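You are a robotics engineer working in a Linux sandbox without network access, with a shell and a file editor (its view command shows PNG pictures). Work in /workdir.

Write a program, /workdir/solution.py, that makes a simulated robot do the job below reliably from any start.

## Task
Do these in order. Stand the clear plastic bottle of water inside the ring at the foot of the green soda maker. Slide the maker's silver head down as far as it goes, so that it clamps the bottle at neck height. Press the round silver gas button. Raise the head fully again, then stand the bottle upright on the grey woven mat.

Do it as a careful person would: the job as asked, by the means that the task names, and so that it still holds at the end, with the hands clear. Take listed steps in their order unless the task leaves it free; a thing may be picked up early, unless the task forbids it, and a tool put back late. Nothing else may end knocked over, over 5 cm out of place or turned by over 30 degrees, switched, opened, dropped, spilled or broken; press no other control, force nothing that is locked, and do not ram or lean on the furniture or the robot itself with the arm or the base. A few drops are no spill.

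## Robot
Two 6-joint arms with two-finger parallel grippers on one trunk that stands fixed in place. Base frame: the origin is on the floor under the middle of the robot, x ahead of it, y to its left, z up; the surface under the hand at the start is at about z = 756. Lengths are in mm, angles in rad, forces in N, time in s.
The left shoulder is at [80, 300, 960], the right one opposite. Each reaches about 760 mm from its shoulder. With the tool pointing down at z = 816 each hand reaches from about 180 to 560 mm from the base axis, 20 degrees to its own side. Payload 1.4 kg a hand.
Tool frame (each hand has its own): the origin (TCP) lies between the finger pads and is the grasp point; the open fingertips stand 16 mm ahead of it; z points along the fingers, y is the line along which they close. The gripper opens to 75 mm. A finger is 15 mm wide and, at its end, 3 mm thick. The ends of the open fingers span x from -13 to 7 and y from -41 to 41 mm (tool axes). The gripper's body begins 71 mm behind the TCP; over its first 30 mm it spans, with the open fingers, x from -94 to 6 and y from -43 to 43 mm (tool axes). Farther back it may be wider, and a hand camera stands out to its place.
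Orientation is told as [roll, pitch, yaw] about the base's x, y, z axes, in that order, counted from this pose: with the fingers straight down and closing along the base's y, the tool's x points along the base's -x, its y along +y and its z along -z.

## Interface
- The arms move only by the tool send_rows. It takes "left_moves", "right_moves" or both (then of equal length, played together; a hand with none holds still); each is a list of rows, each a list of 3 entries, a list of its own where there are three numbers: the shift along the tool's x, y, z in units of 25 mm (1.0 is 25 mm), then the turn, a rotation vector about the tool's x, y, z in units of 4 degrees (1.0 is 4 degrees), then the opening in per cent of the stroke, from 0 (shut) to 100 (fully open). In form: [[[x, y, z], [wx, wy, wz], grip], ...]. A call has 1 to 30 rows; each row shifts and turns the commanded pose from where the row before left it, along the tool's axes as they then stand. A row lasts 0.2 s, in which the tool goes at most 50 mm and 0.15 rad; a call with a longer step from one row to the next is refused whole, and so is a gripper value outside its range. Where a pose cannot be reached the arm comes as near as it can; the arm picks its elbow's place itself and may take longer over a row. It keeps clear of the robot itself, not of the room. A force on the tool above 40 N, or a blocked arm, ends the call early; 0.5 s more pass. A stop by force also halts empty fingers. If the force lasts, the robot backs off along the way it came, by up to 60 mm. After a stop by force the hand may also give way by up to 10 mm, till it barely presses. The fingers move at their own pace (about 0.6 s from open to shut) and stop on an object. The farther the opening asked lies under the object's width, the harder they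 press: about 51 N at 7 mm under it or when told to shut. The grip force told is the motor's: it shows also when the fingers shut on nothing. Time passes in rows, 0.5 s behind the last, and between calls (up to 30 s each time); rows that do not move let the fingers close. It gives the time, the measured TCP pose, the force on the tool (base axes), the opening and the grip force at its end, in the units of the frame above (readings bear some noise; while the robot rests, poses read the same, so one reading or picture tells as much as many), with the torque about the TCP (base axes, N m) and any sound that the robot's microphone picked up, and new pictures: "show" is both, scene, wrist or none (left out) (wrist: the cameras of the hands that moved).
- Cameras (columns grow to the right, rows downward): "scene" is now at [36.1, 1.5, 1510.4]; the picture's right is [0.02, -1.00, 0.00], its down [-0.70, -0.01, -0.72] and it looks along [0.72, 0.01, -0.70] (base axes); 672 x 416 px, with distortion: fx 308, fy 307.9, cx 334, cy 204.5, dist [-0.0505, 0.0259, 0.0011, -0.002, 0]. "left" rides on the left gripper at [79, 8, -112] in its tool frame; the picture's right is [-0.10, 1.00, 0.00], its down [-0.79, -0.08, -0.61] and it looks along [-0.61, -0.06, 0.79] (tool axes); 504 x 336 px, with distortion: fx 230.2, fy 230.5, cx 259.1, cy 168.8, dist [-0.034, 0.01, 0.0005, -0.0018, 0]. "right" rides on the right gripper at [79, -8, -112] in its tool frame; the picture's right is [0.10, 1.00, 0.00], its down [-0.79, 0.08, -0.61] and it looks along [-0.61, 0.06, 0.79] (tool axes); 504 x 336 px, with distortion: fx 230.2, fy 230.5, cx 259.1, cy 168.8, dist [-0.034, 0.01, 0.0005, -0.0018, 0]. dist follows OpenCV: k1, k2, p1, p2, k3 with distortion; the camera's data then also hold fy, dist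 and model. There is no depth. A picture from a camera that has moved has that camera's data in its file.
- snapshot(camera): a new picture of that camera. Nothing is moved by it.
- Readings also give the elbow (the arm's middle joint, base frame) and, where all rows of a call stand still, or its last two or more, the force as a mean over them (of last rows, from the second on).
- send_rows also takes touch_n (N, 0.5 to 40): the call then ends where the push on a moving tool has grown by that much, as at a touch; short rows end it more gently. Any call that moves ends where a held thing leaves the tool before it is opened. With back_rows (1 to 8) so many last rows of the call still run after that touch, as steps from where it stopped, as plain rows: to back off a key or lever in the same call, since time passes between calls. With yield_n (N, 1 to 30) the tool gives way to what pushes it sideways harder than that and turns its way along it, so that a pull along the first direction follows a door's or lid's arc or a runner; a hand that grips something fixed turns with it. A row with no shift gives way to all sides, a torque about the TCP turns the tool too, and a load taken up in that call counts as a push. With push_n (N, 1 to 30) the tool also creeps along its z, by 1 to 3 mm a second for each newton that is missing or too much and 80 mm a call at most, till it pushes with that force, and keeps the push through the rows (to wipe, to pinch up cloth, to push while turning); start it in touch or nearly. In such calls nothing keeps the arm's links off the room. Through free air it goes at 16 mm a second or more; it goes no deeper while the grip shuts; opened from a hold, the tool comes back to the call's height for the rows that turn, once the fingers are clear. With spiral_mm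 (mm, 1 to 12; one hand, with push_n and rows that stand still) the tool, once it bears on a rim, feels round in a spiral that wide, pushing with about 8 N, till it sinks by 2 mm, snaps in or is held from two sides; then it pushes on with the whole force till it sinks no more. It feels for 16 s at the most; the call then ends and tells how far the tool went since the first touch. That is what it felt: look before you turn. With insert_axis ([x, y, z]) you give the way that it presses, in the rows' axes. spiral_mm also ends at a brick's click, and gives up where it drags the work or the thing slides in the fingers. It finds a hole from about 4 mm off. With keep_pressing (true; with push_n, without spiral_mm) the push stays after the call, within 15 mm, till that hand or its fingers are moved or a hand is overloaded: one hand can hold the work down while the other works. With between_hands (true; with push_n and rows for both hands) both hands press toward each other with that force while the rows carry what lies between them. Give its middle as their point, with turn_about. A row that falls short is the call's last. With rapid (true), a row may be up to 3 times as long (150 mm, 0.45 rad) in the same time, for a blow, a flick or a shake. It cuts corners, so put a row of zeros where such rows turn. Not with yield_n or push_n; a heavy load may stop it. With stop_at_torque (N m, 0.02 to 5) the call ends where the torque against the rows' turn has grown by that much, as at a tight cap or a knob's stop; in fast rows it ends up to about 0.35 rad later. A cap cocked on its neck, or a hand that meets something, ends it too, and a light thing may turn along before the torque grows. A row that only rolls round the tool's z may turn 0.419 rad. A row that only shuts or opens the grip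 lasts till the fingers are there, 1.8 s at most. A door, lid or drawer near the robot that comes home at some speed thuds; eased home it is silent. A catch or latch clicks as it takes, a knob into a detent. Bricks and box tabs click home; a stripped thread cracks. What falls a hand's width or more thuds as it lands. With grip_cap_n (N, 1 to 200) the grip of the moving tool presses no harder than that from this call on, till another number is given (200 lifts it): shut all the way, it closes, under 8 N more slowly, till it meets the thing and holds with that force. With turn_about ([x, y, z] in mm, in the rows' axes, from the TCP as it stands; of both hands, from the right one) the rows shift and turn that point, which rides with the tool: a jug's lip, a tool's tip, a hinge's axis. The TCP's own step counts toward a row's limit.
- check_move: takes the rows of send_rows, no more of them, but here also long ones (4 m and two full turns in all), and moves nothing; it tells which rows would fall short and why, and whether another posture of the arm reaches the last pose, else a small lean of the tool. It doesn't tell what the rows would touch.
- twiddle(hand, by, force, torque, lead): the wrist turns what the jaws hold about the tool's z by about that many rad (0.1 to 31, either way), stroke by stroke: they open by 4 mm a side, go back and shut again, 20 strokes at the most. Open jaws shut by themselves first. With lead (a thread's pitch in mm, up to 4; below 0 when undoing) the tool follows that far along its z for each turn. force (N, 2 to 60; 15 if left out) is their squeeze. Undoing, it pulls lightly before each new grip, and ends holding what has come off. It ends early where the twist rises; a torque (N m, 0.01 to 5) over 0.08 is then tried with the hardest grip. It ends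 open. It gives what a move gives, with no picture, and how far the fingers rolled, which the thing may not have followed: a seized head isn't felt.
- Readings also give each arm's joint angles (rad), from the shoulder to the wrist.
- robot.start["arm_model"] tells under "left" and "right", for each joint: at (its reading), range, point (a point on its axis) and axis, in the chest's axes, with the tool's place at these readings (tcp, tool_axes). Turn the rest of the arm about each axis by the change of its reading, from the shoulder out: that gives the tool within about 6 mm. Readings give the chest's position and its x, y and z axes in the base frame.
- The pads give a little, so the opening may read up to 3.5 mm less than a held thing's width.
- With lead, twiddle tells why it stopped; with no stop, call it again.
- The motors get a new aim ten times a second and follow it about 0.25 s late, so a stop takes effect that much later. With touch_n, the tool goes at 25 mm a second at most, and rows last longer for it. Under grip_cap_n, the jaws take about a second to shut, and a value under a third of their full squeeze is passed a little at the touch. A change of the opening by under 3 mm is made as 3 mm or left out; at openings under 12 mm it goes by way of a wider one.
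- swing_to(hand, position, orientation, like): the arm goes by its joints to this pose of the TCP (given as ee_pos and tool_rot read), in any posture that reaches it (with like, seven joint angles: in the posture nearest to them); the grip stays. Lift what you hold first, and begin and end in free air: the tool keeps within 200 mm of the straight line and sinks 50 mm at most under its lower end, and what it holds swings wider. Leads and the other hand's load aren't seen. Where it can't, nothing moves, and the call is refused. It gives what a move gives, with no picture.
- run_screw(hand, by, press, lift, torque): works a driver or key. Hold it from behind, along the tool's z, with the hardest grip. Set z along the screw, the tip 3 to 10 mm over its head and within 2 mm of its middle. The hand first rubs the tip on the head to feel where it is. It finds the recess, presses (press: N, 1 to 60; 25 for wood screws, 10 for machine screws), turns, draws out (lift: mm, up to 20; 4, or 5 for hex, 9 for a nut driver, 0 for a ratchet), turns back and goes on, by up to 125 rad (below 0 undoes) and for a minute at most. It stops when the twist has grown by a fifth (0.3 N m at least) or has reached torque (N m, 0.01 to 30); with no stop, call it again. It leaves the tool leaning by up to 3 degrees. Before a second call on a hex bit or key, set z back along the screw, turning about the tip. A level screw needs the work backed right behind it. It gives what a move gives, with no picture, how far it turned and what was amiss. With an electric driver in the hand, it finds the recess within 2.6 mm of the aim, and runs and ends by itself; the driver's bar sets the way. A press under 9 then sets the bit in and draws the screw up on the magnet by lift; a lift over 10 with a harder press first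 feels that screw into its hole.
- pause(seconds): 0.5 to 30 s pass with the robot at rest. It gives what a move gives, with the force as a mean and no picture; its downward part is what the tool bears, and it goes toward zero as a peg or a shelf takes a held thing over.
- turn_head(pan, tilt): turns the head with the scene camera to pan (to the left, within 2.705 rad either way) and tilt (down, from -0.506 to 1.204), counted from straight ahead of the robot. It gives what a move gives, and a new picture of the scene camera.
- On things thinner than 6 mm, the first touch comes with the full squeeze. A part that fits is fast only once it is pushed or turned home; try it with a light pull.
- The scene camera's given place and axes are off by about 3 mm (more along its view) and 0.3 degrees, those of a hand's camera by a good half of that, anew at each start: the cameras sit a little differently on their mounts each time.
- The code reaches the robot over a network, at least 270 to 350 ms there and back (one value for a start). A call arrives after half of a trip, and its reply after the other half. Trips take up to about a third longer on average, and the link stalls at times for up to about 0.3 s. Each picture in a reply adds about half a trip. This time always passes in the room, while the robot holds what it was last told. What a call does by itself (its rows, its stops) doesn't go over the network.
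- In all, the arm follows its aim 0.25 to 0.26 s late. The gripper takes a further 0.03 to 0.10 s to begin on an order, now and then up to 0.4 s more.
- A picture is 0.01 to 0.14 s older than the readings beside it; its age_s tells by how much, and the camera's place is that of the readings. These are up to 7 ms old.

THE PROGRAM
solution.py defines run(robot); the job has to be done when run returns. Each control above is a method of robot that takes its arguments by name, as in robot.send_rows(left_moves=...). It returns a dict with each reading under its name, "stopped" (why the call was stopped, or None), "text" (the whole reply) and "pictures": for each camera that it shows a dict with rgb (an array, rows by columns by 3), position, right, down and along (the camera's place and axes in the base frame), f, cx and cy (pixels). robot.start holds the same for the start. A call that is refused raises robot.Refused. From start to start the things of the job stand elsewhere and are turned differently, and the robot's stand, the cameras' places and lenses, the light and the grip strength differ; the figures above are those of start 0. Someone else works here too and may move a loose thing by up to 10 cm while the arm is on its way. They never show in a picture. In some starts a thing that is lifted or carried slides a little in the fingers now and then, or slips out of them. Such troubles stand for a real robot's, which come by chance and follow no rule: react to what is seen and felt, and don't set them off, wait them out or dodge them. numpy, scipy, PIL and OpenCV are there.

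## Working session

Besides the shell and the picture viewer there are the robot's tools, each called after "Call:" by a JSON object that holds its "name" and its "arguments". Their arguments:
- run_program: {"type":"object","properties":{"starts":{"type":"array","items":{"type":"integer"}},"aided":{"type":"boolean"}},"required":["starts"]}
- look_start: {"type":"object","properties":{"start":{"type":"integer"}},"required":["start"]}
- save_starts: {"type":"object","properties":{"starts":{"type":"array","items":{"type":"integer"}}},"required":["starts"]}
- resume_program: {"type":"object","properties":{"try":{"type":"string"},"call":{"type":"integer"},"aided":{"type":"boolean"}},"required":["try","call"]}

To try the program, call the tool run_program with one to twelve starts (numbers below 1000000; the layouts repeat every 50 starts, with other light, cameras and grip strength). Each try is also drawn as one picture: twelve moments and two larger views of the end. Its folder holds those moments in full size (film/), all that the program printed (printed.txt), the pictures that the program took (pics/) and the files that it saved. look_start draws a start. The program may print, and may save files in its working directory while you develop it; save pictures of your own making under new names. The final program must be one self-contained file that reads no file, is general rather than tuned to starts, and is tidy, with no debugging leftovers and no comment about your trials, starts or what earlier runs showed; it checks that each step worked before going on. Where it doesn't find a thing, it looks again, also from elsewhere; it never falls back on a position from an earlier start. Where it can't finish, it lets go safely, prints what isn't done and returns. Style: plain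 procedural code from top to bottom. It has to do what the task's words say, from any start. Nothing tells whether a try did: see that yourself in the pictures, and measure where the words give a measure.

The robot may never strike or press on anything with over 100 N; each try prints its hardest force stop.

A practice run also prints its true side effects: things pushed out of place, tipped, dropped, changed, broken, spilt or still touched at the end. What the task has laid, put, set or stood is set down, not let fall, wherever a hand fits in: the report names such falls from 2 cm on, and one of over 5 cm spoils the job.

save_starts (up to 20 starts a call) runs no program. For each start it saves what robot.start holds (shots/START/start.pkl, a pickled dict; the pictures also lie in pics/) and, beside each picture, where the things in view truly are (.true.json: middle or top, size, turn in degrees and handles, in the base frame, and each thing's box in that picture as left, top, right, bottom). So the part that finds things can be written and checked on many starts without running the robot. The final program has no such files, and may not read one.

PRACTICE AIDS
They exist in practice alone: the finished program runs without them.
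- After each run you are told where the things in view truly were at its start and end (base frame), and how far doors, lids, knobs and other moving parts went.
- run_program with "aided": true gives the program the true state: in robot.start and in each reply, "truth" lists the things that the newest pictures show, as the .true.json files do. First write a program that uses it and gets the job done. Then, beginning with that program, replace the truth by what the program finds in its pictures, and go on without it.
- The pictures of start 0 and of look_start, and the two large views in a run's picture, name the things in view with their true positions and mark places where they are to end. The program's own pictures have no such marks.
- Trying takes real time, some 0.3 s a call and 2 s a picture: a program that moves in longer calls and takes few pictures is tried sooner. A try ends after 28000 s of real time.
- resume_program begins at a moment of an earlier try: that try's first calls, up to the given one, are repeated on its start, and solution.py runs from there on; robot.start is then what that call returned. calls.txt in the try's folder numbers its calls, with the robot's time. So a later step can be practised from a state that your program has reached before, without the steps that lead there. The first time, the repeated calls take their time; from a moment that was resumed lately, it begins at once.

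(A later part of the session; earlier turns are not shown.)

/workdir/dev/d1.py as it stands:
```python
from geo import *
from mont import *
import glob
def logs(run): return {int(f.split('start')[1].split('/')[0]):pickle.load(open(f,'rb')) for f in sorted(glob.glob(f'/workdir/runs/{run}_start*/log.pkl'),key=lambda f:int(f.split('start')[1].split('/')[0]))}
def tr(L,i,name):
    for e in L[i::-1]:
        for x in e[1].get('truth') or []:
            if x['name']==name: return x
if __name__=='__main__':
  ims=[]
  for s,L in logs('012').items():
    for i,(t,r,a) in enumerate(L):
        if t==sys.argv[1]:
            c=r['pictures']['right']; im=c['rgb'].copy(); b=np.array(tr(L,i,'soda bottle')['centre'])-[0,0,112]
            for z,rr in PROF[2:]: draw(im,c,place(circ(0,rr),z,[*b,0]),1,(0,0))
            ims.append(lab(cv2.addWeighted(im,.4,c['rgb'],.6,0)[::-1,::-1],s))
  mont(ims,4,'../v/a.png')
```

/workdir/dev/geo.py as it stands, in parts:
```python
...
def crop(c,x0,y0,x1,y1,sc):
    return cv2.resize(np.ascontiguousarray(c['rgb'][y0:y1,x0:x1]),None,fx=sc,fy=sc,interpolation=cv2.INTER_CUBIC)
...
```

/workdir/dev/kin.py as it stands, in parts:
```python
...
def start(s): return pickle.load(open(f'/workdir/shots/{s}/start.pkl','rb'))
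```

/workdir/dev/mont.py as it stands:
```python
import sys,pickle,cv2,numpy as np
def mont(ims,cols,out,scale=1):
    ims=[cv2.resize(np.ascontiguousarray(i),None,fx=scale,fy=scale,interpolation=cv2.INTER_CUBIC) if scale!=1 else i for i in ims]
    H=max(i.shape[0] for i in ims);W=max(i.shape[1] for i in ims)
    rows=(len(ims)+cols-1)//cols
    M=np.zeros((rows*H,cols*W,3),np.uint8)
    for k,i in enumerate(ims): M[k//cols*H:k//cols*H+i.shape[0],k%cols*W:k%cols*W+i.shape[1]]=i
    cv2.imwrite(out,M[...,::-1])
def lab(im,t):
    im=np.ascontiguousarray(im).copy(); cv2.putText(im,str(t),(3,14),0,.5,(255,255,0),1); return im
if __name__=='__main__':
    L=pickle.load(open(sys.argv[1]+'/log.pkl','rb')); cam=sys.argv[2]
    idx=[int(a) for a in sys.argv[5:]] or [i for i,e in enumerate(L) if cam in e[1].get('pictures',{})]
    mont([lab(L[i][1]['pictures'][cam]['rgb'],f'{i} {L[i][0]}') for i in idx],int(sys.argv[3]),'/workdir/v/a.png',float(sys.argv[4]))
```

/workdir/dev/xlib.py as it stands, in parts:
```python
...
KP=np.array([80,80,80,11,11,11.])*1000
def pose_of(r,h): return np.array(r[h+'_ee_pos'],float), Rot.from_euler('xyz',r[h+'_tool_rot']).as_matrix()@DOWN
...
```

```bash
cd /workdir/dev; cat x3.py x4.py x5.py x6.py x7.py; ls ../runs; cat ../runs/011*/printed.txt | tail -30; cat ../runs/009*/printed.txt | tail -40
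```

```text
def run(robot):
    init(robot)
    try:
        lift('right')
        head(-0.25,0.95)
        b=np.array(thing('soda bottle')['centre']); seat=np.array(thing('soda maker bottle seat')['top'])
        R=aim(rad(45),0); h='right'
        go(h,[b[0],b[1],1100],R)
        go(h,[b[0],b[1],1020],R,show='both')
        go(h,[b[0],b[1],970],R,step=10); settle(h); snap()
        go(h,grip=0,hold=3,show='both',tag='close')
        go(h,[b[0],b[1],985],load=5.5,n=6,hold=2,show='both',tag='up'); settle(h,show='scene')
        go(h,[b[0],b[1],1004],n=4,hold=2,show='both',tag='up'); settle(h,show='scene')
        if thing('soda bottle')['foot_top_z'][0]<783: return
        go(h,[seat[0]-70,seat[1]-70,1004],step=15,hold=2,show='both'); settle(h,show='scene')
        if thing('soda bottle')['foot_top_z'][0]<783: return
        go(h,[seat[0],seat[1],1004],step=10,hold=2,show='both'); settle(h,show='scene')
        for k in range(3):
            c=np.array(thing('soda bottle')['centre']); d=seat-c; d[2]=0
            go(h,A[h]['want'][0]+d*.7,n=2,hold=2,show='both',tag='fix'); settle(h,show='scene')
        for k in range(4):
            go(h,A[h]['want'][0]-[0,0,4],n=2,hold=2,show='scene',tag='down')
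        for ld in (4,2.5,1,0):
            go(h,load=ld,n=2,hold=2,show='scene',tag='unload')
        go(h,grip=100,hold=3,show='both',tag='open')
        go(h,A[h]['want'][0]-90*R[:,2],step=10,show='both',tag='back')
    finally: save()
def run(robot):
    init(robot)
    try:
        lift('right'); h='right'
        head(-0.1,0.75)
        go(h,[380,-250,1250],aim(rad(40),0))
        for g in (57,100,0):
            for roll in (0,90,-90):
                go(h,[290,60,1270],aim(rad(90),0,rad(roll)),grip=g,hold=3); snap()
            go(h,[290,60,1270],aim(rad(90),0,rad(45)),grip=g,hold=3); snap()
            go(h,[290,60,1270],aim(rad(90),0,rad(-45)),grip=g,hold=3); snap()
        print(robot.check_move(right_moves=[[[0,0,20],[0,0,0],0],[[0,0,-20],[0,0,0],0]]))
    finally: save()
def run(robot):
    init(robot)
    try:
        h='right'; snap()
        seat=np.array(thing('soda maker bottle seat')['top']); btn=np.array(thing('soda maker gas button')['centre'])
        R=aim(rad(35),rad(12))
        swing(h,[420,-170,1020],aim(rad(45),0))
        go(h,[430,-150,1150],R,grip=0)
        go(h,[seat[0]+5,seat[1],1135],R,hold=1); settle(h); snap()
        go(h,[seat[0]+5,seat[1],1115],R,step=8,hold=1,show='scene')
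        for k in range(14):
            z=pose_of(S['r'],h)[0][2]
            go(h,[seat[0]+5,seat[1],z-6],load=-1.5*(k+1),n=3,hold=2,show='scene',tag='push')
            if thing('soda maker head')['now']>57.5 and k>7: break
        go(h,[seat[0]+5,seat[1],1090],load=0,hold=2,show='scene')
        go(h,[seat[0]+5,seat[1],1200],hold=2,show='scene')
        go(h,[btn[0],btn[1],1180],hold=2,show='both'); settle(h)
        go(h,[btn[0],btn[1],1162],step=6,hold=2,show='both')
        for k in range(8):
            r=go(h,[btn[0],btn[1],1160],load=-2*(k+1),n=3,hold=2,show='scene',tag='btn')
            if thing('soda maker gas button')['now']>2.5: print(r['text']); break
        go(h,[btn[0],btn[1],1190],load=0,hold=2,show='scene')
        go(h,[430,-150,1190],hold=2,show='scene')
    finally: save()
def run(robot):
    init(robot)
    try:
        h='right'; snap()
        s=thing('soda maker bottle seat'); seat=np.array(s['top']); yaw=rad(s['yaw']+90)
        swing(h,[430,-150,1150],aim(rad(35),rad(12)))
        go(h,[seat[0]+5,seat[1],1080],hold=1,grip=0)
        go(h,[seat[0]+5,seat[1],1066],step=8,hold=1,show='scene')
        go(h,load=-25,n=28,hold=0,show='scene',tag='push')
        swing(h,[seat[0]+5,seat[1],1120],aim(rad(35),rad(12)))
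        az=yaw+rad(45); R=aim(az,rad(-3),rad(90)); z=aim(az)[:,2]; l=-aim(az)[:,1]
        P=seat+37*l+4*z; P[2]=1004-10+37.5+6
        go(h,P-110*z+[0,0,60],grip=100)
        go(h,P-100*z,R,hold=1); settle(h); go(h,show='both')
        go(h,P,step=12,hold=1); settle(h); go(h,show='both')
        go(h,P+[0,0,12],step=4,hold=1,show='both')
        for k in range(12):
            zz=pose_of(S['r'],h)[0][2]
            r=go(h,[P[0],P[1],zz+4],load=2*(k+1),n=3,hold=0,show='scene',tag='raise')
            if r['stopped'] or thing('soda maker head')['now']<1 or thing('soda maker bottle seat')['top'][2]>790: break
        go(h,load=0,hold=1,show='both')
    finally: save()
def run(robot):
    init(robot)
    try:
        h='right'; snap()
        s=thing('soda maker bottle seat'); seat=np.array(s['top']); yaw=rad(s['yaw']+90)
        az=yaw+rad(45); R=aim(az,rad(-3),rad(90)); z=aim(az)[:,2]; l=-aim(az)[:,1]
        P=seat+44*l+4*z; P[2]=1040
        swing(h,P,R)
        go(h,P+[0,0,10+57+15],step=10,hold=1,show='scene')
        for k in range(2,24,2):
            r=pulse(h,k)
            if r['stopped'] or thing('soda maker bottle seat')['top'][2]>790 or abs(thing('soda maker bottle seat')['top'][1]-seat[1])>10: break
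    finally: save()
002_start1
005_start0
006_start0
007_start0
008_start0
009_start0
010_start0
011_start0
012_start1
012_start11
012_start17
012_start2
012_start29
012_start3
012_start32
012_start36
012_start42
012_start45
012_start8
012_start9
       bottle ([515.0, -55.0, 890.0], 0, [777.0, 1003.0]) head 57.9 seat ([517.0, -50.0, 777.0], -97.0) btn -0.0
2 swing  t=195 p=[ 547.3  -80.4 1046.7] dp=[0.1 1.8 6.7] dR=[-0.5 -0.2 -0.6] ld=0.0 F=[0.0, 0.7, 2.7] w=75.0   
3 go     t=198 p=[ 551.1  -80.3 1048.6] dp=[  3.9   1.9 -73.4] dR=[10.7 -0.7  3.7] ld=0.0 F=[0.1, 0.6, -10.6] w=75.0   
       bottle ([515.0, -55.0, 890.0], 0, [777.0, 1003.0]) head 57.8 seat ([517.0, -50.0, 777.0], -97.0) btn -0.0
4 pulse2 t=200 p=[ 551.   -80.3 1048.6] dp=[  3.8   1.9 -73.4] dR=[11.  -0.7  3.5] ld=0.0 F=[3.9, 1.3, -10.5] w=75.0   
       bottle ([515.0, -55.0, 890.0], 0, [777.0, 1003.0]) head 57.8 seat ([517.0, -50.0, 777.0], -97.0) btn -0.0
5 pulse4 t=202 p=[ 551.   -80.2 1048.5] dp=[  3.8   2.  -73.5] dR=[11.  -0.6  3.3] ld=0.0 F=[-1.9, 1.4, -9.4] w=75.0   
       bottle ([515.0, -55.0, 890.0], 0, [777.0, 1003.0]) head 57.7 seat ([517.0, -50.0, 777.0], -97.0) btn -0.0
6 pulse6 t=205 p=[ 551.   -80.5 1048.7] dp=[  3.8   1.7 -73.3] dR=[11.1 -0.9  3.1] ld=0.0 F=[4.8, 2.1, -7.8] w=75.0   
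       bottle ([515.0, -55.0, 890.0], 0, [777.0, 1003.0]) head 57.6 seat ([517.0, -51.0, 777.0], -97.0) btn -0.0
7 pulse8 t=209 p=[ 551.2  -82.  1048.9] dp=[  4.    0.2 -73.1] dR=[11.1 -1.   3. ] ld=0.0 F=[6.7, 2.1, -9.2] w=75.0   
       bottle ([515.0, -56.0, 890.0], 0, [777.0, 1003.0]) head 57.5 seat ([517.0, -52.0, 777.0], -97.0) btn -0.0
8 pulse10 t=212 p=[ 550.9  -81.6 1048.9] dp=[  3.7   0.6 -73.1] dR=[11.2 -0.9  2.9] ld=0.0 F=[0.8, 1.4, -7.2] w=75.0   
       bottle ([515.0, -57.0, 890.0], 0, [777.0, 1003.0]) head 57.1 seat ([517.0, -53.0, 777.0], -97.0) btn -0.0
9 pulse12 t=216 p=[ 550.1  -83.6 1065.7] dp=[  2.9  -1.4 -56.3] dR=[ 8.6 -0.7  1.8] ld=0.0 F=[0.4, 1.0, -6.4] w=75.0   
       bottle ([516.0, -59.0, 890.0], 0, [777.0, 1003.0]) head 41.7 seat ([517.0, -54.0, 777.0], -96.0) btn -0.0
10 pulse14 t=221 p=[ 549.9  -84.2 1082.4] dp=[  2.7  -2.  -39.6] dR=[ 6.  -0.   1.4] ld=0.0 F=[2.2, 0.9, -5.3] w=75.0   
       bottle ([515.0, -59.0, 890.0], 0, [777.0, 1003.0]) head 25.9 seat ([517.0, -55.0, 777.0], -96.0) btn -0.0
11 pulse16 t=225 p=[ 548.5  -81.8 1099.3] dp=[  1.3   0.4 -22.7] dR=[3.4 0.3 0.8] ld=0.0 F=[2.9, 0.7, -1.7] w=75.0   
       bottle ([515.0, -58.0, 890.0], 0, [777.0, 1003.0]) head 9.2 seat ([517.0, -53.0, 777.0], -96.0) btn -0.0
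12 pulse18 t=230 p=[ 547.1  -81.1 1108.3] dp=[ -0.1   1.1 -13.7] dR=[1.8 0.5 0.3] ld=0.0 F=[-4.1, -1.1, -2.4] w=75.0  ['heard: click'] 
       bottle ([515.0, -57.0, 890.0], 0, [777.0, 1003.0]) head 0.0 seat ([517.0, -53.0, 777.0], -97.0) btn -0.0
13 pulse20 t=236 p=[ 547.1  -80.4 1108.1] dp=[ -0.1   1.8 -13.9] dR=[1.9 0.5 0.3] ld=0.0 F=[-0.4, -0.4, -3.0] w=75.0   
       bottle ([514.0, -56.0, 890.0], 0, [777.0, 1003.0]) head 0.0 seat ([516.0, -52.0, 777.0], -97.0) btn -0.0
14 pulse22 t=242 p=[ 547.4  -80.5 1107.9] dp=[  0.2   1.7 -14.1] dR=[2.  0.4 0.4] ld=0.0 F=[0.6, -0.1, 1.1] w=75.0   
       bottle ([514.0, -55.0, 890.0], 0, [777.0, 1003.0]) head 0.0 seat ([516.0, -51.0, 777.0], -97.0) btn -0.0
22 go     t=132 p=[ 517.4  -62.3 1188.3] dp=[  0.4   0.7 -11.7] dR=[0.  2.7 0.6] ld=0.0 F=[-2.9, -1.8, -2.8] w=0.0 g=38.6  
       bottle ([510.0, -68.0, 890.0], 1, [777.0, 1003.0]) head 58.0 seat ([512.0, -63.0, 777.0], -92.0) btn -0.0
23 go     t=134 p=[ 612.8  -53.7 1165.6] dp=[-17.2  14.3 -14.4] dR=[-3.6  3.9  1.6] ld=0.0 F=[-11.3, -1.2, -2.9] w=0.0 g=38.1  
       bottle ([510.0, -67.0, 890.0], 1, [777.0, 1003.0]) head 58.0 seat ([512.0, -63.0, 777.0], -92.0) btn None
24 settle t=136 p=[ 618.8  -54.9 1166.9] dp=[-11.2  13.1 -13.1] dR=[-3.2  3.1  1.5] ld=0.0 F=[-11.9, 0.0, -2.8] w=0.0 g=38.9  
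25 settle t=138 p=[ 648.1  -89.5 1187.9] dp=[ 18.1 -21.5   7.9] dR=[ 4.8 -2.6 -1.2] ld=0.0 F=[-6.1, -0.5, -2.4] w=0.0 g=38.8  
26 settle t=139 p=[ 639.5  -76.5 1178. ] dp=[ 9.5 -8.5 -2. ] dR=[ 2.  -0.6 -0.7] ld=0.0 F=[6.1, 1.6, 4.7] w=0.0 g=38.6  
27 go     t=141 p=[ 641.7  -75.6 1170.8] dp=[11.7 -7.6  8.8] dR=[ 2.1 -2.5 -1.3] ld=0.0 F=[4.8, 1.5, 4.4] w=0.0 g=39.2  
       bottle ([515.0, -55.0, 890.0], 0, [777.0, 1003.0]) head 58.0 seat ([517.0, -50.0, 777.0], -97.0) btn 0.3
28 btn    t=143 p=[ 642.3  -75.7 1167.1] dp=[12.3 -7.7  7.1] dR=[ 2.2 -2.6 -1.4] ld=-2.0 F=[5.1, 2.0, 5.0] w=0.0 g=38.4  ['heard: click']
       bottle ([515.0, -55.0, 890.0], 0, [777.0, 1003.0]) head 58.0 seat ([517.0, -50.0, 777.0], -97.0) btn 3.0
time_s: 143.1
left_ee_pos: [397.5, 297.5, 885.4]
left_tool_rot: [-0.007, -0.004, -0.009]
left_ft_force: [0.0, 0.1, 0.2]
left_mean force: [-0.17, 0.34, -0.18]
left_torque: [0.0, 0.0, -0.02]
left_width: 75.0
left_grasp_force: 0.1
left_joint angles: [0.005, 0.466, 0.0, 1.627, 1.045, 1.564, -0.003]
left_elbow: [198.9, 298.9, 1196.0]
right_ee_pos: [642.3, -75.7, 1167.1]
right_tool_rot: [-0.216, -1.44, 0.812]
right_ft_force: [5.1, 2.0, 5.0]
right_mean force: [4.96, 1.05, 5.45]
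right_torque: [0.04, 0.09, -0.02]
right_width: 0.0
right_grasp_force: 38.4
right_joint angles: [0.295, 0.513, 0.0, 1.093, 0.099, 1.274, -0.068]
right_elbow: [202.8, -256.9, 1189.9]
right joints allow a turn about the tool's z of: [2.094, -1.92]
chest position: [0.1, 0.1, 960.1]
chest axes: [[1.0, 0.0, 0.0001], [0.0, 1.0, 0.0], [-0.0001, 0.0, 1.0]]
head pan, tilt: [-0.25, 0.949]
heard: click
stops so far: 6
29 go     t=145 p=[ 639.2  -75.2 1187.5] dp=[ 9.2 -7.2 -2.5] dR=[ 2.  -0.6 -0.8] ld=0.0 F=[-4.6, -2.0, -4.2] w=0.0 g=38.8  
       bottle ([515.0, -55.0, 890.0], 0, [777.0, 1003.0]) head 58.0 seat ([517.0, -50.0, 777.0], -97.0) btn -0.0
30 go     t=148 p=[ 442.1 -150.9 1197.1] dp=[12.1 -0.9  7.1] dR=[ 1.7 -1.  -0.7] ld=0.0 F=[1.5, 1.2, 2.6] w=0.0 g=38.9  
       bottle ([515.0, -55.0, 890.0], 0, [777.0, 1003.0]) head 58.0 seat ([517.0, -50.0, 777.0], -97.0) btn -0.0
```

```bash
cd /workdir; ls runs/007_start0 runs/011_start0 runs/012_start29; cat runs/007_start0/printed.txt | cut -c1-170 | head -90
```

```text
runs/007_start0:
calls.txt
film
film.png
log.pkl
pics
printed.txt
solution.py

runs/011_start0:
calls.txt
film
film.png
log.pkl
pics
printed.txt
solution.py

runs/012_start29:
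calls.txt
film
film.png
log.pkl
pics
printed.txt
solution.py
1 lift   t=1 p=[ 317.9 -301.7  965.2] dp=[-0.9  0.7 -1.6] dR=[0.1 0.6 0.1] ld=0.0 F=[3.3, 0.1, -0.2] w=75.0 g=0.0  
2 lift   t=3 p=[ 301.4 -301.  1046.9] dp=[-0.6  1.3 -1.4] dR=[-0.   0.3  0.1] ld=0.0 F=[1.5, -0.4, 4.6] w=75.0 g=0.1  
       bottle ([468.0, -289.0, 869.0], 0, [757.0, 982.0]) head 0.8 seat ([512.0, -70.0, 777.0], -90.0) btn -0.0
4 go     t=8 p=[ 467.  -287.  1099.1] dp=[-1.   2.  -0.9] dR=[0.2 0.2 0. ] ld=0.0 F=[-2.0, 1.1, 2.1] w=75.0 g=0.1  
5 go     t=9 p=[ 469.4 -288.6 1023.4] dp=[1.4 0.4 3.4] dR=[ 0.1 -0.2 -0.7] ld=0.0 F=[-0.1, 1.1, 2.4] w=75.0 g=0.0  
       bottle ([468.0, -289.0, 869.0], 0, [757.0, 982.0]) head 0.8 seat ([512.0, -70.0, 777.0], -90.0) btn -0.0
6 go     t=11 p=[ 468.4 -289.   972.9] dp=[0.4 0.  2.9] dR=[ 0.1 -0.1 -0.5] ld=0.0 F=[0.2, 0.8, 2.7] w=75.0 g=0.0  
7 settle t=13 p=[ 468.8 -289.1  971.1] dp=[ 0.8 -0.1  1.1] dR=[ 0.1 -0.1 -0.4] ld=0.0 F=[0.3, 0.8, 2.4] w=75.0 g=0.0  
       bottle ([468.0, -289.0, 869.0], 0, [757.0, 982.0]) head 0.8 seat ([512.0, -70.0, 777.0], -90.0) btn -0.0
9 close  t=15 p=[ 467.9 -288.5  970.4] dp=[-0.1  0.5  0.4] dR=[-0.3 -0.1 -0.5] ld=0.0 F=[-0.6, 1.2, 1.2] w=43.1 g=50.7  
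       bottle ([468.0, -290.0, 870.0], 0, [757.0, 982.0]) head 0.8 seat ([512.0, -70.0, 777.0], -90.0) btn -0.0
10 up     t=18 p=[ 466.8 -288.1  973.4] dp=[ -1.2   0.9 -11.6] dR=[-0.1  0.8  1.2] ld=5.5 F=[-0.4, 0.6, -9.2] w=43.1 g=50.8  
       bottle ([464.0, -289.0, 871.0], 3, [756.0, 986.0]) head 0.8 seat ([512.0, -70.0, 777.0], -90.0) btn -0.0
11 settle t=20 p=[ 466.8 -288.1  981.8] dp=[-1.2  0.9 -3.2] dR=[-0.   0.3  0.9] ld=5.5 F=[0.9, 0.8, -8.6] w=43.1 g=51.2  
       bottle ([464.0, -288.0, 879.0], 2, [765.0, 994.0]) head 0.8 seat ([512.0, -70.0, 777.0], -90.0) btn -0.0
12 settle t=22 p=[ 468.2 -288.4  985.3] dp=[0.2 0.6 0.3] dR=[0.  0.1 0.2] ld=5.5 F=[0.9, 0.5, -8.6] w=43.1 g=50.9  
       bottle ([467.0, -289.0, 883.0], 1, [769.0, 996.0]) head 0.8 seat ([512.0, -70.0, 777.0], -90.0) btn -0.0
13 up     t=24 p=[ 467.5 -288.1 1004. ] dp=[-0.5  0.9  0. ] dR=[-0.   0.   0.1] ld=5.5 F=[-0.1, -0.5, -8.9] w=43.1 g=50.6  
       bottle ([466.0, -289.0, 901.0], 1, [787.0, 1015.0]) head 0.8 seat ([512.0, -70.0, 777.0], -90.0) btn -0.0
14 go     t=28 p=[ 443.9 -139.5 1011.2] dp=[1.9 0.5 7.2] dR=[-0.  -0.7 -0.1] ld=5.5 F=[3.9, 0.5, -7.9] w=43.1 g=50.9  
       bottle ([443.0, -144.0, 905.0], 1, [792.0, 1018.0]) head 0.8 seat ([512.0, -70.0, 777.0], -90.0) btn -0.0
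15 settle t=30 p=[ 443.  -140.5 1008.9] dp=[ 1.  -0.5  4.9] dR=[-0.  -0.4 -0.1] ld=5.5 F=[1.6, -0.2, -4.4] w=43.1 g=50.2  
       bottle ([442.0, -145.0, 903.0], 1, [790.0, 1016.0]) head 0.8 seat ([512.0, -70.0, 777.0], -90.0) btn -0.0
16 settle t=31 p=[ 441.6 -140.3 1005.5] dp=[-0.4 -0.3  1.5] dR=[ 0.  -0.3 -0.1] ld=5.5 F=[1.8, 0.1, -4.5] w=43.1 g=50.3  
       bottle ([440.0, -145.0, 900.0], 1, [787.0, 1014.0]) head 0.8 seat ([512.0, -70.0, 777.0], -90.0) btn -0.0
17 settle t=33 p=[ 441.6 -140.3 1004.7] dp=[-0.4 -0.3  0.7] dR=[-0.  -0.1 -0. ] ld=5.5 F=[-1.2, 0.5, -3.7] w=43.1 g=50.5  
       bottle ([440.0, -145.0, 899.0], 1, [786.0, 1013.0]) head 0.8 seat ([512.0, -70.0, 777.0], -90.0) btn -0.0
18 go     t=36 p=[ 508.8  -73.1 1002.5] dp=[-3.2 -3.1 -1.5] dR=[-0.2  0.1 -0.2] ld=5.5 F=[-5.6, -3.5, -5.9] w=43.1 g=50.2  
       bottle ([507.0, -80.0, 895.0], 2, [781.0, 1010.0]) head 0.8 seat ([512.0, -69.0, 777.0], -90.0) btn -0.0
19 settle t=38 p=[ 508.7  -69.7 1001.9] dp=[-3.3  0.3 -2.1] dR=[-0.4  0.3 -0.1] ld=5.5 F=[-4.4, -2.0, -6.2] w=43.1 g=50.3  
       bottle ([506.0, -77.0, 895.0], 2, [780.0, 1009.0]) head 0.7 seat ([512.0, -68.0, 777.0], -91.0) btn -0.0
20 settle t=40 p=[ 509.   -68.2 1002. ] dp=[-3.   1.8 -2. ] dR=[-0.7  0.  -0.1] ld=5.5 F=[-8.2, -4.6, -4.4] w=43.1 g=50.0  
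       bottle ([506.0, -75.0, 895.0], 2, [781.0, 1009.0]) head 0.7 seat ([512.0, -66.0, 777.0], -91.0) btn -0.0
21 settle t=42 p=[ 509.9  -66.5 1002.2] dp=[-2.1  3.5 -1.8] dR=[-0.9  0.2 -0. ] ld=5.5 F=[-8.0, -3.0, -5.1] w=43.1 g=50.9  
       bottle ([506.0, -71.0, 895.0], 2, [781.0, 1010.0]) head 0.7 seat ([512.0, -64.0, 777.0], -92.0) btn -0.0
22 fix    t=43 p=[ 512.2  -65.2 1003.8] dp=[-4.   4.1 -0.2] dR=[-1.1 -0.  -0.1] ld=5.5 F=[-10.3, -3.5, -6.0] w=43.1 g=50.7  
       bottle ([509.0, -70.0, 897.0], 2, [783.0, 1011.0]) head 0.7 seat ([512.0, -63.0, 779.0], -92.0) btn -0.0
23 settle t=45 p=[ 514.2  -64.6 1005. ] dp=[-2.   4.7  1. ] dR=[-1.2 -0.2 -0.3] ld=5.5 F=[-11.2, -2.2, -5.5] w=43.1 g=50.6  
       bottle ([511.0, -68.0, 898.0], 2, [784.0, 1012.0]) head 0.7 seat ([512.0, -62.0, 779.0], -93.0) btn -0.0
24 settle t=47 p=[ 514.4  -64.7 1005.2] dp=[-1.8  4.6  1.2] dR=[-1.  -0.3 -0.2] ld=5.5 F=[-8.0, -2.4, -5.7] w=43.1 g=51.0  
       bottle ([511.0, -68.0, 898.0], 2, [784.0, 1012.0]) head 0.7 seat ([512.0, -62.0, 780.0], -93.0) btn -0.0
25 settle t=49 p=[ 514.8  -65.1 1005.5] dp=[-1.4  4.2  1.5] dR=[-0.9 -0.2 -0.2] ld=5.5 F=[-6.6, -0.8, -5.3] w=43.1 g=50.8  
       bottle ([511.0, -68.0, 898.0], 2, [785.0, 1012.0]) head 0.7 seat ([512.0, -62.0, 780.0], -93.0) btn -0.0
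26 fix    t=50 p=[ 515.2  -66.2 1005.3] dp=[-1.7  4.5  1.3] dR=[-0.8 -0.2 -0.2] ld=5.5 F=[-7.4, 0.4, -2.4] w=43.1 g=50.3  
       bottle ([512.0, -69.0, 899.0], 1, [785.0, 1012.0]) head 0.7 seat ([512.0, -63.0, 780.0], -92.0) btn -0.0
27 settle t=52 p=[ 516.9  -68.5 1005.4] dp=[-0.   2.2  1.4] dR=[-0.3 -0.3 -0.2] ld=5.5 F=[-7.7, 0.9, -5.4] w=43.1 g=50.1  
       bottle ([513.0, -72.0, 899.0], 1, [785.0, 1013.0]) head 0.7 seat ([512.0, -64.0, 780.0], -92.0) btn -0.0
28 settle t=54 p=[ 518.4  -71.5 1005.5] dp=[ 1.5 -0.8  1.5] dR=[-0.  -0.2 -0.1] ld=5.5 F=[-5.2, 0.8, -5.1] w=43.1 g=51.2  
       bottle ([515.0, -74.0, 899.0], 1, [785.0, 1013.0]) head 0.7 seat ([512.0, -66.0, 781.0], -91.0) btn -0.0
29 settle t=56 p=[ 518.4  -71.4 1005.5] dp=[ 1.5 -0.7  1.5] dR=[ 0.1 -0.3 -0.1] ld=5.5 F=[-4.8, 0.2, -3.6] w=43.1 g=50.3  
       bottle ([515.0, -74.0, 899.0], 1, [785.0, 1013.0]) head 0.7 seat ([512.0, -66.0, 781.0], -91.0) btn -0.0
30 fix    t=58 p=[ 518.9  -71.6 1005.7] dp=[ 4.1 -3.7  1.7] dR=[ 0.5 -0.3 -0.1] ld=5.5 F=[-3.4, 0.1, -3.9] w=43.1 g=50.8  
       bottle ([516.0, -75.0, 899.0], 1, [785.0, 1013.0]) head 0.7 seat ([512.0, -66.0, 781.0], -91.0) btn -0.0
31 settle t=59 p=[ 518.3  -71.2 1005. ] dp=[ 3.5 -3.3  1. ] dR=[ 1.  -0.3 -0.1] ld=5.5 F=[-1.2, -2.0, -5.0] w=43.1 g=50.4  
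       bottle ([515.0, -75.0, 898.0], 1, [784.0, 1012.0]) head 0.7 seat ([512.0, -66.0, 781.0], -92.0) btn -0.0
32 settle t=61 p=[ 517.   -69.4 1003.5] dp=[ 2.2 -1.5 -0.5] dR=[ 0.7 -0.1  0.1] ld=5.5 F=[-2.3, -0.8, -5.8] w=43.1 g=50.5  
       bottle ([513.0, -73.0, 896.0], 2, [782.0, 1010.0]) head 0.7 seat ([512.0, -64.0, 780.0], -92.0) btn -0.0
33 settle t=63 p=[ 516.2  -69.3 1003. ] dp=[ 1.4 -1.4 -1. ] dR=[ 0.7 -0.1  0. ] ld=5.5 F=[0.3, 0.3, -6.7] w=43.1 g=50.6  
       bottle ([513.0, -73.0, 896.0], 2, [782.0, 1010.0]) head 0.7 seat ([512.0, -64.0, 780.0], -92.0) btn -0.0
34 down   t=65 p=[ 514.6  -69.1 1001.9] dp=[-0.2 -1.2  1.9] dR=[ 0.6 -0.2  0. ] ld=5.5 F=[-3.0, 0.7, -5.9] w=43.1 g=50.9  
       bottle ([511.0, -73.0, 895.0], 1, [781.0, 1009.0]) head 0.7 seat ([512.0, -64.0, 779.0], -92.0) btn -0.0
35 down   t=67 p=[ 514.2  -69.  1001.4] dp=[-0.6 -1.1  5.4] dR=[ 0.5 -0.2 -0. ] ld=5.5 F=[-4.0, 0.1, -3.0] w=43.1 g=50.6  
       bottle ([511.0, -73.0, 895.0], 1, [781.0, 1009.0]) head 0.7 seat ([512.0, -64.0, 779.0], -92.0) btn -0.0
36 down   t=68 p=[ 513.9  -68.2 1001.2] dp=[-0.9 -0.3  9.2] dR=[ 0.3 -0.8 -0.3] ld=5.5 F=[-5.5, 0.1, -2.2] w=43.1 g=50.7  
       bottle ([512.0, -71.0, 895.0], 1, [781.0, 1008.0]) head 0.7 seat ([512.0, -64.0, 778.0], -92.0) btn -0.0
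37 down   t=70 p=[513.4 -67.  998.4] dp=[-1.4  0.9 10.4] dR=[-0.1 -1.  -0.3] ld=5.5 F=[-6.0, -1.3, -2.6] w=43.1 g=50.8  
       bottle ([512.0, -70.0, 892.0], 1, [779.0, 1005.0]) head 0.7 seat ([512.0, -64.0, 778.0], -92.0) btn -0.0
38 unload t=72 p=[512.1 -66.3 997. ] dp=[-2.7  1.6  9. ] dR=[-0.4 -0.8 -0.3] ld=4.0 F=[-4.5, -1.4, -0.7] w=42.9 g=50.2  
       bottle ([510.0, -69.0, 891.0], 1, [778.0, 1004.0]) head 0.7 seat ([512.0, -63.0, 777.0], -92.0) btn -0.0
39 unload t=74 p=[512.4 -66.  995.5] dp=[-2.4  1.9  7.5] dR=[-0.4 -0.9 -0.1] ld=2.5 F=[-5.7, -1.3, -0.3] w=42.9 g=50.8  
       bottle ([511.0, -68.0, 890.0], 0, [777.0, 1003.0]) head 0.7 seat ([512.0, -63.0, 777.0], -92.0) btn -0.0
40 unload t=76 p=[512.2 -65.7 994.8] dp=[-2.6  2.2  6.8] dR=[-0.6 -0.9 -0.1] ld=1.0 F=[-5.2, -0.1, 1.5] w=42.9 g=49.9  
       bottle ([511.0, -68.0, 890.0], 0, [777.0, 1003.0]) head 0.7 seat ([512.0, -63.0, 777.0], -92.0) btn -0.0
41 unload t=78 p=[512.1 -65.6 994.4] dp=[-2.7  2.3  6.4] dR=[-0.6 -0.9 -0. ] ld=0.0 F=[-5.3, -1.5, 2.3] w=42.9 g=50.4  
       bottle ([511.0, -68.0, 890.0], 0, [777.0, 1003.0]) head 0.7 seat ([512.0, -63.0, 777.0], -92.0) btn -0.0
42 open   t=80 p=[517.8 -72.2 992.3] dp=[ 3.  -4.3  4.3] dR=[ 2.1 -0.5  0.2] ld=0.0 F=[-4.2, -1.0, 1.6] w=75.0 g=0.1  
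       bottle ([511.0, -68.0, 890.0], 1, [777.0, 1003.0]) head 0.7 seat ([512.0, -63.0, 777.0], -92.0) btn -0.0
43 back   t=83 p=[ 458.5 -137.8  981.2] dp=[ 7.3 -6.3 -6.8] dR=[3.1 1.2 1.2] ld=0.0 F=[4.7, 2.4, -2.1] w=75.0 g=0.0  
       bottle ([510.0, -68.0, 890.0], 1, [777.0, 1003.0]) head 0.7 seat ([512.0, -63.0, 777.0], -92.0) btn -0.0
```

```bash
cd /workdir/dev; python - <<'E'
from d1 import *
L=pickle.load(open('../runs/007_start0/log.pkl','rb'))
print([(i,e[0],list(e[1].get('pictures',{}))) for i,e in enumerate(L)])
E
```

```text
[(0, 'start', ['scene', 'right', 'left']), (1, 'lift', []), (2, 'lift', []), (3, 'head', ['scene']), (4, 'go', []), (5, 'go', ['scene', 'right']), (6, 'go', []), (7, 'settle', []), (8, 'snap', ['scene']), (9, 'close', ['scene', 'right']), (10, 'up', ['scene', 'right']), (11, 'settle', ['scene']), (12, 'settle', ['scene']), (13, 'up', ['scene', 'right']), (14, 'go', ['scene', 'right']), (15, 'settle', ['scene']), (16, 'settle', ['scene']), (17, 'settle', ['scene']), (18, 'go', ['scene', 'right']), (19, 'settle', ['scene']), (20, 'settle', ['scene']), (21, 'settle', ['scene']), (22, 'fix', ['scene', 'right']), (23, 'settle', ['scene']), (24, 'settle', ['scene']), (25, 'settle', ['scene']), (26, 'fix', ['scene', 'right']), (27, 'settle', ['scene']), (28, 'settle', ['scene']), (29, 'settle', ['scene']), (30, 'fix', ['scene', 'right']), (31, 'settle', ['scene']), (32, 'settle', ['scene']), (33, 'settle', ['scene']), (34, 'down', ['scene']), (35, 'down', ['scene']), (36, 'down', ['scene']), (37, 'down', ['scene']), (38, 'unload', ['scene']), (39, 'unload', ['scene']), (40, 'unload', ['scene']), (41, 'unload', ['scene']), (42, 'open', ['scene', 'right']), (43, 'back', ['scene', 'right'])]
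```

```bash
cd /workdir/dev; python - <<'E'
from d1 import *
L=pickle.load(open('../runs/007_start0/log.pkl','rb'))
ims=[]
for i in (13,14,18,42):
    ims.append(lab(crop(L[i][1]['pictures']['scene'],160,20,496,300,1.5),i))
for i in (13,14,18,42):
    ims.append(lab(L[i][1]['pictures']['right']['rgb'][::-1,::-1],i))
mont(ims,4,'../v/a.png')
E
```

```text
(no output)
```

View /workdir/v/a.png

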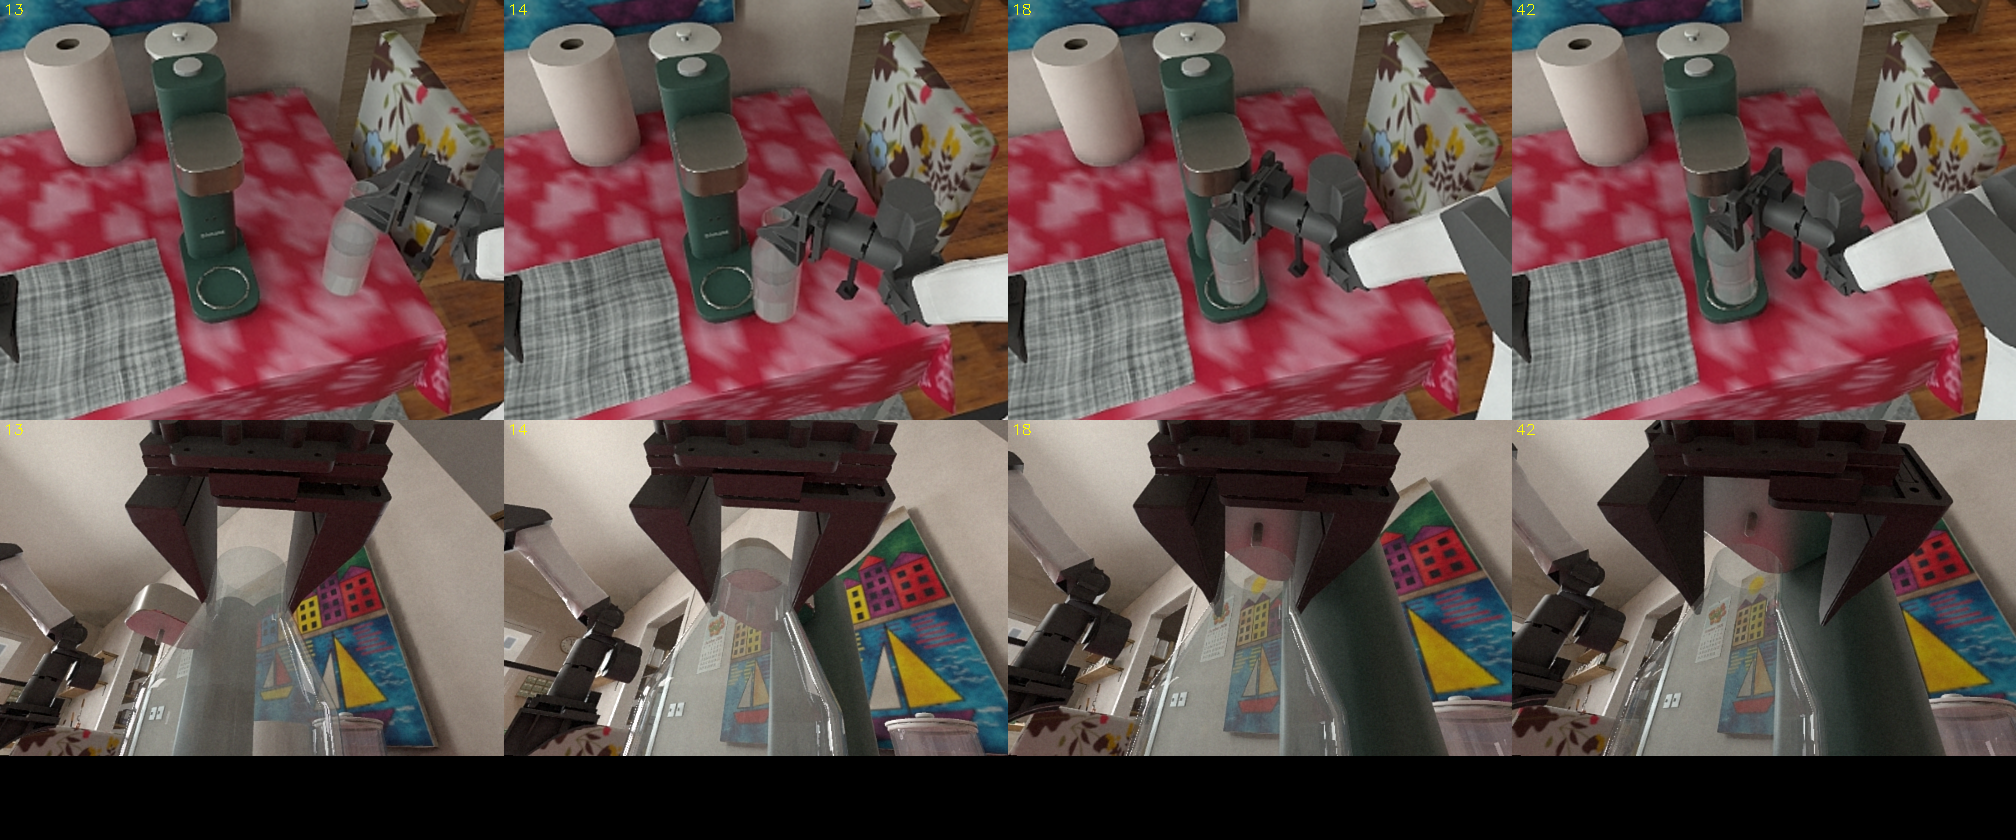

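```bash
cd /workdir/dev; python - <<'E'
from d1 import *
from xlib import ik as ik6, fk as fk6, lever, KP, pose_of
np.set_printoptions(precision=2,suppress=True,linewidth=200)
print({tuple(np.round(start(s)['chest position'],-1)) for s in range(50)})
for s,L in logs('012').items():
    rows=[]; prev=None
    for i,(t,r,a) in enumerate(L):
        if 'right_ee_pos' not in r: continue
        q=np.array(r["right_joint angles"])[[0,1,3,4,5,6]]
        qm=ik6('right',*pose_of(r,'right')); qc=ik6('right',*a['right']['cmd'])
        if prev is not None and t in('go','jgo','settle'):
            rows.append((np.degrees(qm-prev),np.degrees(qc-qm)))
        prev=qm
    D=np.array([x[0] for x in rows]); E=np.array([x[1] for x in rows]); o=[]
    for j in range(6):
        p=E[D[:,j]>.25,j]; n=E[D[:,j]<-.25,j]
        o.append('%5.2f/%5.2f'%((np.median(p)-np.median(n))/2 if len(p) and len(n) else np.nan,(np.median(p)+np.median(n))/2 if len(p) and len(n) else np.nan))
    print('%2d'%s,*o)
L=logs('012')[29]; prev=None
for i,(t,r,a) in enumerate(L):
    if 'right_ee_pos' not in r: continue
    qm=ik6('right',*pose_of(r,'right')); qc=ik6('right',*a['right']['cmd'])
    if prev is not None: print(i,t,np.degrees(qm-prev).round(1),np.degrees(qc-qm))
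    prev=qm
E
grep -h "heard" ../runs/0{07,09,10}*/printed.txt | cut -c1-200; grep -B1 -A1 push ../runs/009*/printed.txt | cut -c1-150 | head -30
```

```text
{(np.float64(0.0), np.float64(0.0), np.float64(960.0))}
 1  0.04/-0.39  0.03/-0.02  0.40/-0.18 -0.28/-0.04 -0.01/ 0.17 -0.22/-0.04
 2  0.19/ 0.04  0.27/-0.02  0.22/-0.42  0.32/ 0.62  0.32/-0.21 -0.10/-0.10
 3  0.13/-0.13  0.29/ 0.14  0.47/-0.01  0.73/-0.50  0.11/ 0.24 -0.05/ 0.25
 8 -0.01/ 0.15  0.34/-0.14  0.43/-0.25  0.12/ 0.49  0.19/-0.06 -0.14/-0.39
 9  0.26/ 0.19  0.06/ 0.16  0.30/-0.15  0.09/ 0.09  0.40/-0.12 -0.13/-0.26
11  0.10/-0.01  0.46/ 0.15  0.37/-0.17  0.74/-0.23  0.19/-0.07 -0.26/ 0.10
17  0.16/ 0.10  0.62/ 0.31  0.28/-0.43  0.28/ 0.09  0.26/-0.09 -0.23/ 0.14
29  0.07/-0.20  0.43/ 0.21  0.26/-0.12 -0.13/-0.02  0.90/-0.41 -0.16/-0.06
32  0.08/ 0.19  0.23/-0.04  0.36/-0.28  0.52/ 0.48  0.08/-0.26  0.20/-0.19
36  0.14/ 0.20  0.33/ 0.05  0.38/-0.37 -0.02/ 0.04  0.35/-0.28  0.04/-0.18
42  0.03/ 0.06  0.10/-0.24  0.18/-0.47  0.27/ 0.87  0.19/ 0.12 -0.39/-0.09
45  0.02/-0.01  0.29/-0.03  0.36/ 0.11 -0.10/-0.92 -0.17/-0.27 -0.35/ 0.58
1 jgo [ 0.1 -0.   0.   0.  -0.1  0.1] [-0.08  0.03 -0.02 -0.01  0.12 -0.08]
2 jgo [0. 0. 0. 0. 0. 0.] [-0.08  0.03 -0.02 -0.01  0.12 -0.08]
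3 jgo [ 0.  0. -0.  0. -0.  0.] [-0.1   0.01  0.01 -0.02  0.12 -0.1 ]
4 jgo [  0.6 -39.9  -2.    1.7  -0.6   0.4] [-0.74 -0.25  2.03 -1.67  0.76 -0.48]
5 jgo [ -0.5  -5.9  -0.2 -43.2   0.8  -0.4] [-0.27 -0.34  0.38 -0.82  0.26  0.29]
6 jgo [-28.7  -0.    0.4  -0.7   0.6  -0. ] [-0.51 -0.32 -0.05 -0.09 -0.35  0.29]
7 head [-0.1 -0.1  0.2 -0.2 -0.3 -0. ] [-0.45 -0.22 -0.24  0.11 -0.01  0.31]
8 head [-0.1 -0.   0.   0.   0.2  0. ] [-0.35 -0.2  -0.25  0.11 -0.23  0.31]
9 jgo [ 19.4   3.   43.7 -46.2  68.    0.3] [ 0.05  0.05  0.39 -0.1   0.65  0.05]
11 go [ 0. -0. -0.  0. -0. -0.] [ 0.04  0.05  0.4  -0.13  0.65  0.07]
12 go [  0.3  21.2  18.3 -40.3  -0.2  -0. ] [-0.23  0.65  0.14  0.33  0.87  0.08]
13 settle [-0.3  1.   0.2  0.   1.1  0.1] [-0.08  0.12  0.09  0.59  0.49  0.05]
14 stand [ 0.  -0.1 -0.   0.2 -0.1  0. ] [-0.1   0.2   0.1   0.41  0.56  0.03]
15 go [ 9.3  2.8 -4.6  0.6 -7.7  0.2] [ 0.13  1.47 -0.3   0.67 -1.22 -0.12]
16 settle [ 0.1  1.3 -0.8 -0.3 -1.   0.4] [ 0.33  0.9   0.21  1.31 -1.73 -0.72]
17 settle [ 0.2 -0.1 -0.   0.7 -0.6 -0.5] [ 0.37  0.65  0.6   1.19 -1.87 -0.68]
18 settle [ 0.2  0.1  0.3 -0.7 -0.7  0.2] [ 0.24  0.29  0.66  1.86 -1.4  -0.94]
19 near [-0.  -0.1 -0.1  0.4  0.  -0.1] [ 0.27  0.39  0.76  1.46 -1.43 -0.8 ]
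20 go [-8.8 -3.5  5.7  1.6  8.2 -0.9] [-0.48 -0.17  0.03 -1.05 -0.1   0.11]
21 go [ -0.2 -21.8 -17.2  38.9  -0.2  -0.1] [-0.31 -0.2  -0.78 -0.15  0.08  0.16]
22 go [  2.9   6.3  -7.4  -0.5 -18.2   0.2] [-0.13  0.86 -0.77  0.41  0.19 -0.  ]
23 settle [-0.3  0.5 -1.3  0.1  1.2  0.4] [-0.25  0.47 -0.47 -0.36  0.55  0.1 ]
24 settle [-0.2  0.  -0.2 -0.5  0.6  0.2] [-0.23  0.15 -0.19 -0.6   0.5   0.08]
25 settle [-0.  -0.   0.  -0.   0.2 -0.1] [-0.24 -0.13  0.01 -0.89  0.41  0.19]
26 maker [-0.   0.1 -0.1 -0.   0.2 -0. ] [-0.2  -0.19  0.06 -0.88  0.26  0.19]
20 push   t=128 p=[ 513.6  -63.2 1072.8] dp=[ -3.4  -0.2 -10.3] dR=[-0.6  1.   0.1] ld=-16.5 F=[-1.3, -0.2, 1.5] w=0.0 g=38.1 stopped in row 13 (right hand): the arm was blocked (hand on something out
28 btn    t=143 p=[ 642.3  -75.7 1167.1] dp=[12.3 -7.7  7.1] dR=[ 2.2 -2.6 -1.4] ld=-2.0 F=[5.1, 2.0, 5.0] w=0.0 g=38.4  ['heard: click']
heard: click
       bottle ([510.0, -68.0, 890.0], 1, [777.0, 1003.0]) head 0.7 seat ([512.0, -63.0, 777.0], -92.0) btn -0.0
10 push   t=98 p=[ 518.7  -61.5 1124. ] dp=[1.7 1.5 5.5] dR=[ 0.3 -1.1 -0.1] ld=-1.5 F=[-3.2, -1.4, -0.1] w=0.0 g=38.5  
       bottle ([510.0, -68.0, 890.0], 1, [777.0, 1003.0]) head 0.7 seat ([512.0, -63.0, 777.0], -92.0) btn -0.0
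11 push   t=100 p=[ 518.6  -61.6 1123.1] dp=[1.6 1.4 5.1] dR=[ 0.3 -0.9  0. ] ld=-3.0 F=[-1.3, -0.8, 2.6] w=0.0 g=38.8  
       bottle ([510.0, -68.0, 890.0], 1, [777.0, 1003.0]) head 0.8 seat ([512.0, -63.0, 777.0], -92.0) btn -0.0
12 push   t=102 p=[ 518.7  -61.1 1122.4] dp=[1.7 1.9 5.3] dR=[ 0.2 -1.  -0. ] ld=-4.5 F=[-1.1, -0.6, 4.0] w=0.0 g=39.1  
       bottle ([510.0, -68.0, 890.0], 1, [777.0, 1003.0]) head 0.8 seat ([512.0, -63.0, 777.0], -92.0) btn -0.0
13 push   t=104 p=[ 519.1  -61.2 1121.7] dp=[2.1 1.8 5.3] dR=[-0.  -1.2 -0. ] ld=-6.0 F=[-2.1, -0.8, 5.3] w=0.0 g=38.4  
       bottle ([510.0, -68.0, 890.0], 1, [777.0, 1003.0]) head 0.8 seat ([512.0, -63.0, 777.0], -92.0) btn -0.0
14 push   t=106 p=[ 519.3  -61.  1120.7] dp=[2.3 2.  5. ] dR=[ 0.3 -1.3 -0. ] ld=-7.5 F=[-1.0, -0.2, 7.0] w=0.0 g=38.6  
       bottle ([510.0, -68.0, 890.0], 1, [777.0, 1003.0]) head 0.9 seat ([512.0, -63.0, 777.0], -92.0) btn -0.0
15 push   t=109 p=[ 521.4  -60.3 1128.7] dp=[ 4.4  2.7 14. ] dR=[ 0.2 -3.3 -0.4] ld=-9.0 F=[0.4, 0.3, 0.1] w=0.0 g=38.3 stopped in row 5 (right hand):
       bottle ([510.0, -68.0, 890.0], 1, [777.0, 1003.0]) head 0.9 seat ([512.0, -63.0, 777.0], -92.0) btn -0.0
16 push   t=112 p=[ 518.8  -60.8 1128.7] dp=[1.8 2.2 6. ] dR=[-0.1 -1.7 -0.3] ld=-10.5 F=[0.6, 0.9, 0.4] w=0.0 g=38.7 stopped in row 9 (right hand): t
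       bottle ([510.0, -68.0, 890.0], 1, [777.0, 1003.0]) head 1.0 seat ([512.0, -63.0, 777.0], -92.0) btn -0.0
17 push   t=116 p=[ 517.7  -61.1 1131.8] dp=[0.7 1.9 9.1] dR=[-0.1 -2.6 -0.4] ld=-12.0 F=[-1.0, -0.1, 1.1] w=0.0 g=38.4 stopped in row 10 (right hand)
       bottle ([510.0, -68.0, 890.0], 1, [777.0, 1003.0]) head 1.0 seat ([512.0, -63.0, 777.0], -92.0) btn -0.0
18 push   t=120 p=[ 513.8  -62.3 1127.6] dp=[-3.2  0.7  1.8] dR=[-0.2 -0.6 -0.2] ld=-13.5 F=[-1.5, -0.4, 0.7] w=0.0 g=38.7 stopped in row 11 (right ha
       bottle ([510.0, -68.0, 890.0], 1, [777.0, 1003.0]) head 1.1 seat ([512.0, -63.0, 777.0], -92.0) btn -0.0
19 push   t=124 p=[ 512.5  -62.6 1089.1] dp=[ -4.5   0.4 -32.5] dR=[-0.4  5.1  1.1] ld=-15.0 F=[-0.2, -0.2, 0.1] w=0.0 g=38.7 stopped in row 12 (right
       bottle ([510.0, -68.0, 890.0], 1, [777.0, 1003.0]) head 42.6 seat ([512.0, -63.0, 777.0], -92.0) btn -0.0
20 push   t=128 p=[ 513.6  -63.2 1072.8] dp=[ -3.4  -0.2 -10.3] dR=[-0.6  1.   0.1] ld=-16.5 F=[-1.3, -0.2, 1.5] w=0.0 g=38.1 stopped in row 13 (right
       bottle ([510.0, -68.0, 890.0], 1, [777.0, 1003.0]) head 58.0 seat ([512.0, -63.0, 777.0], -92.0) btn -0.0
```

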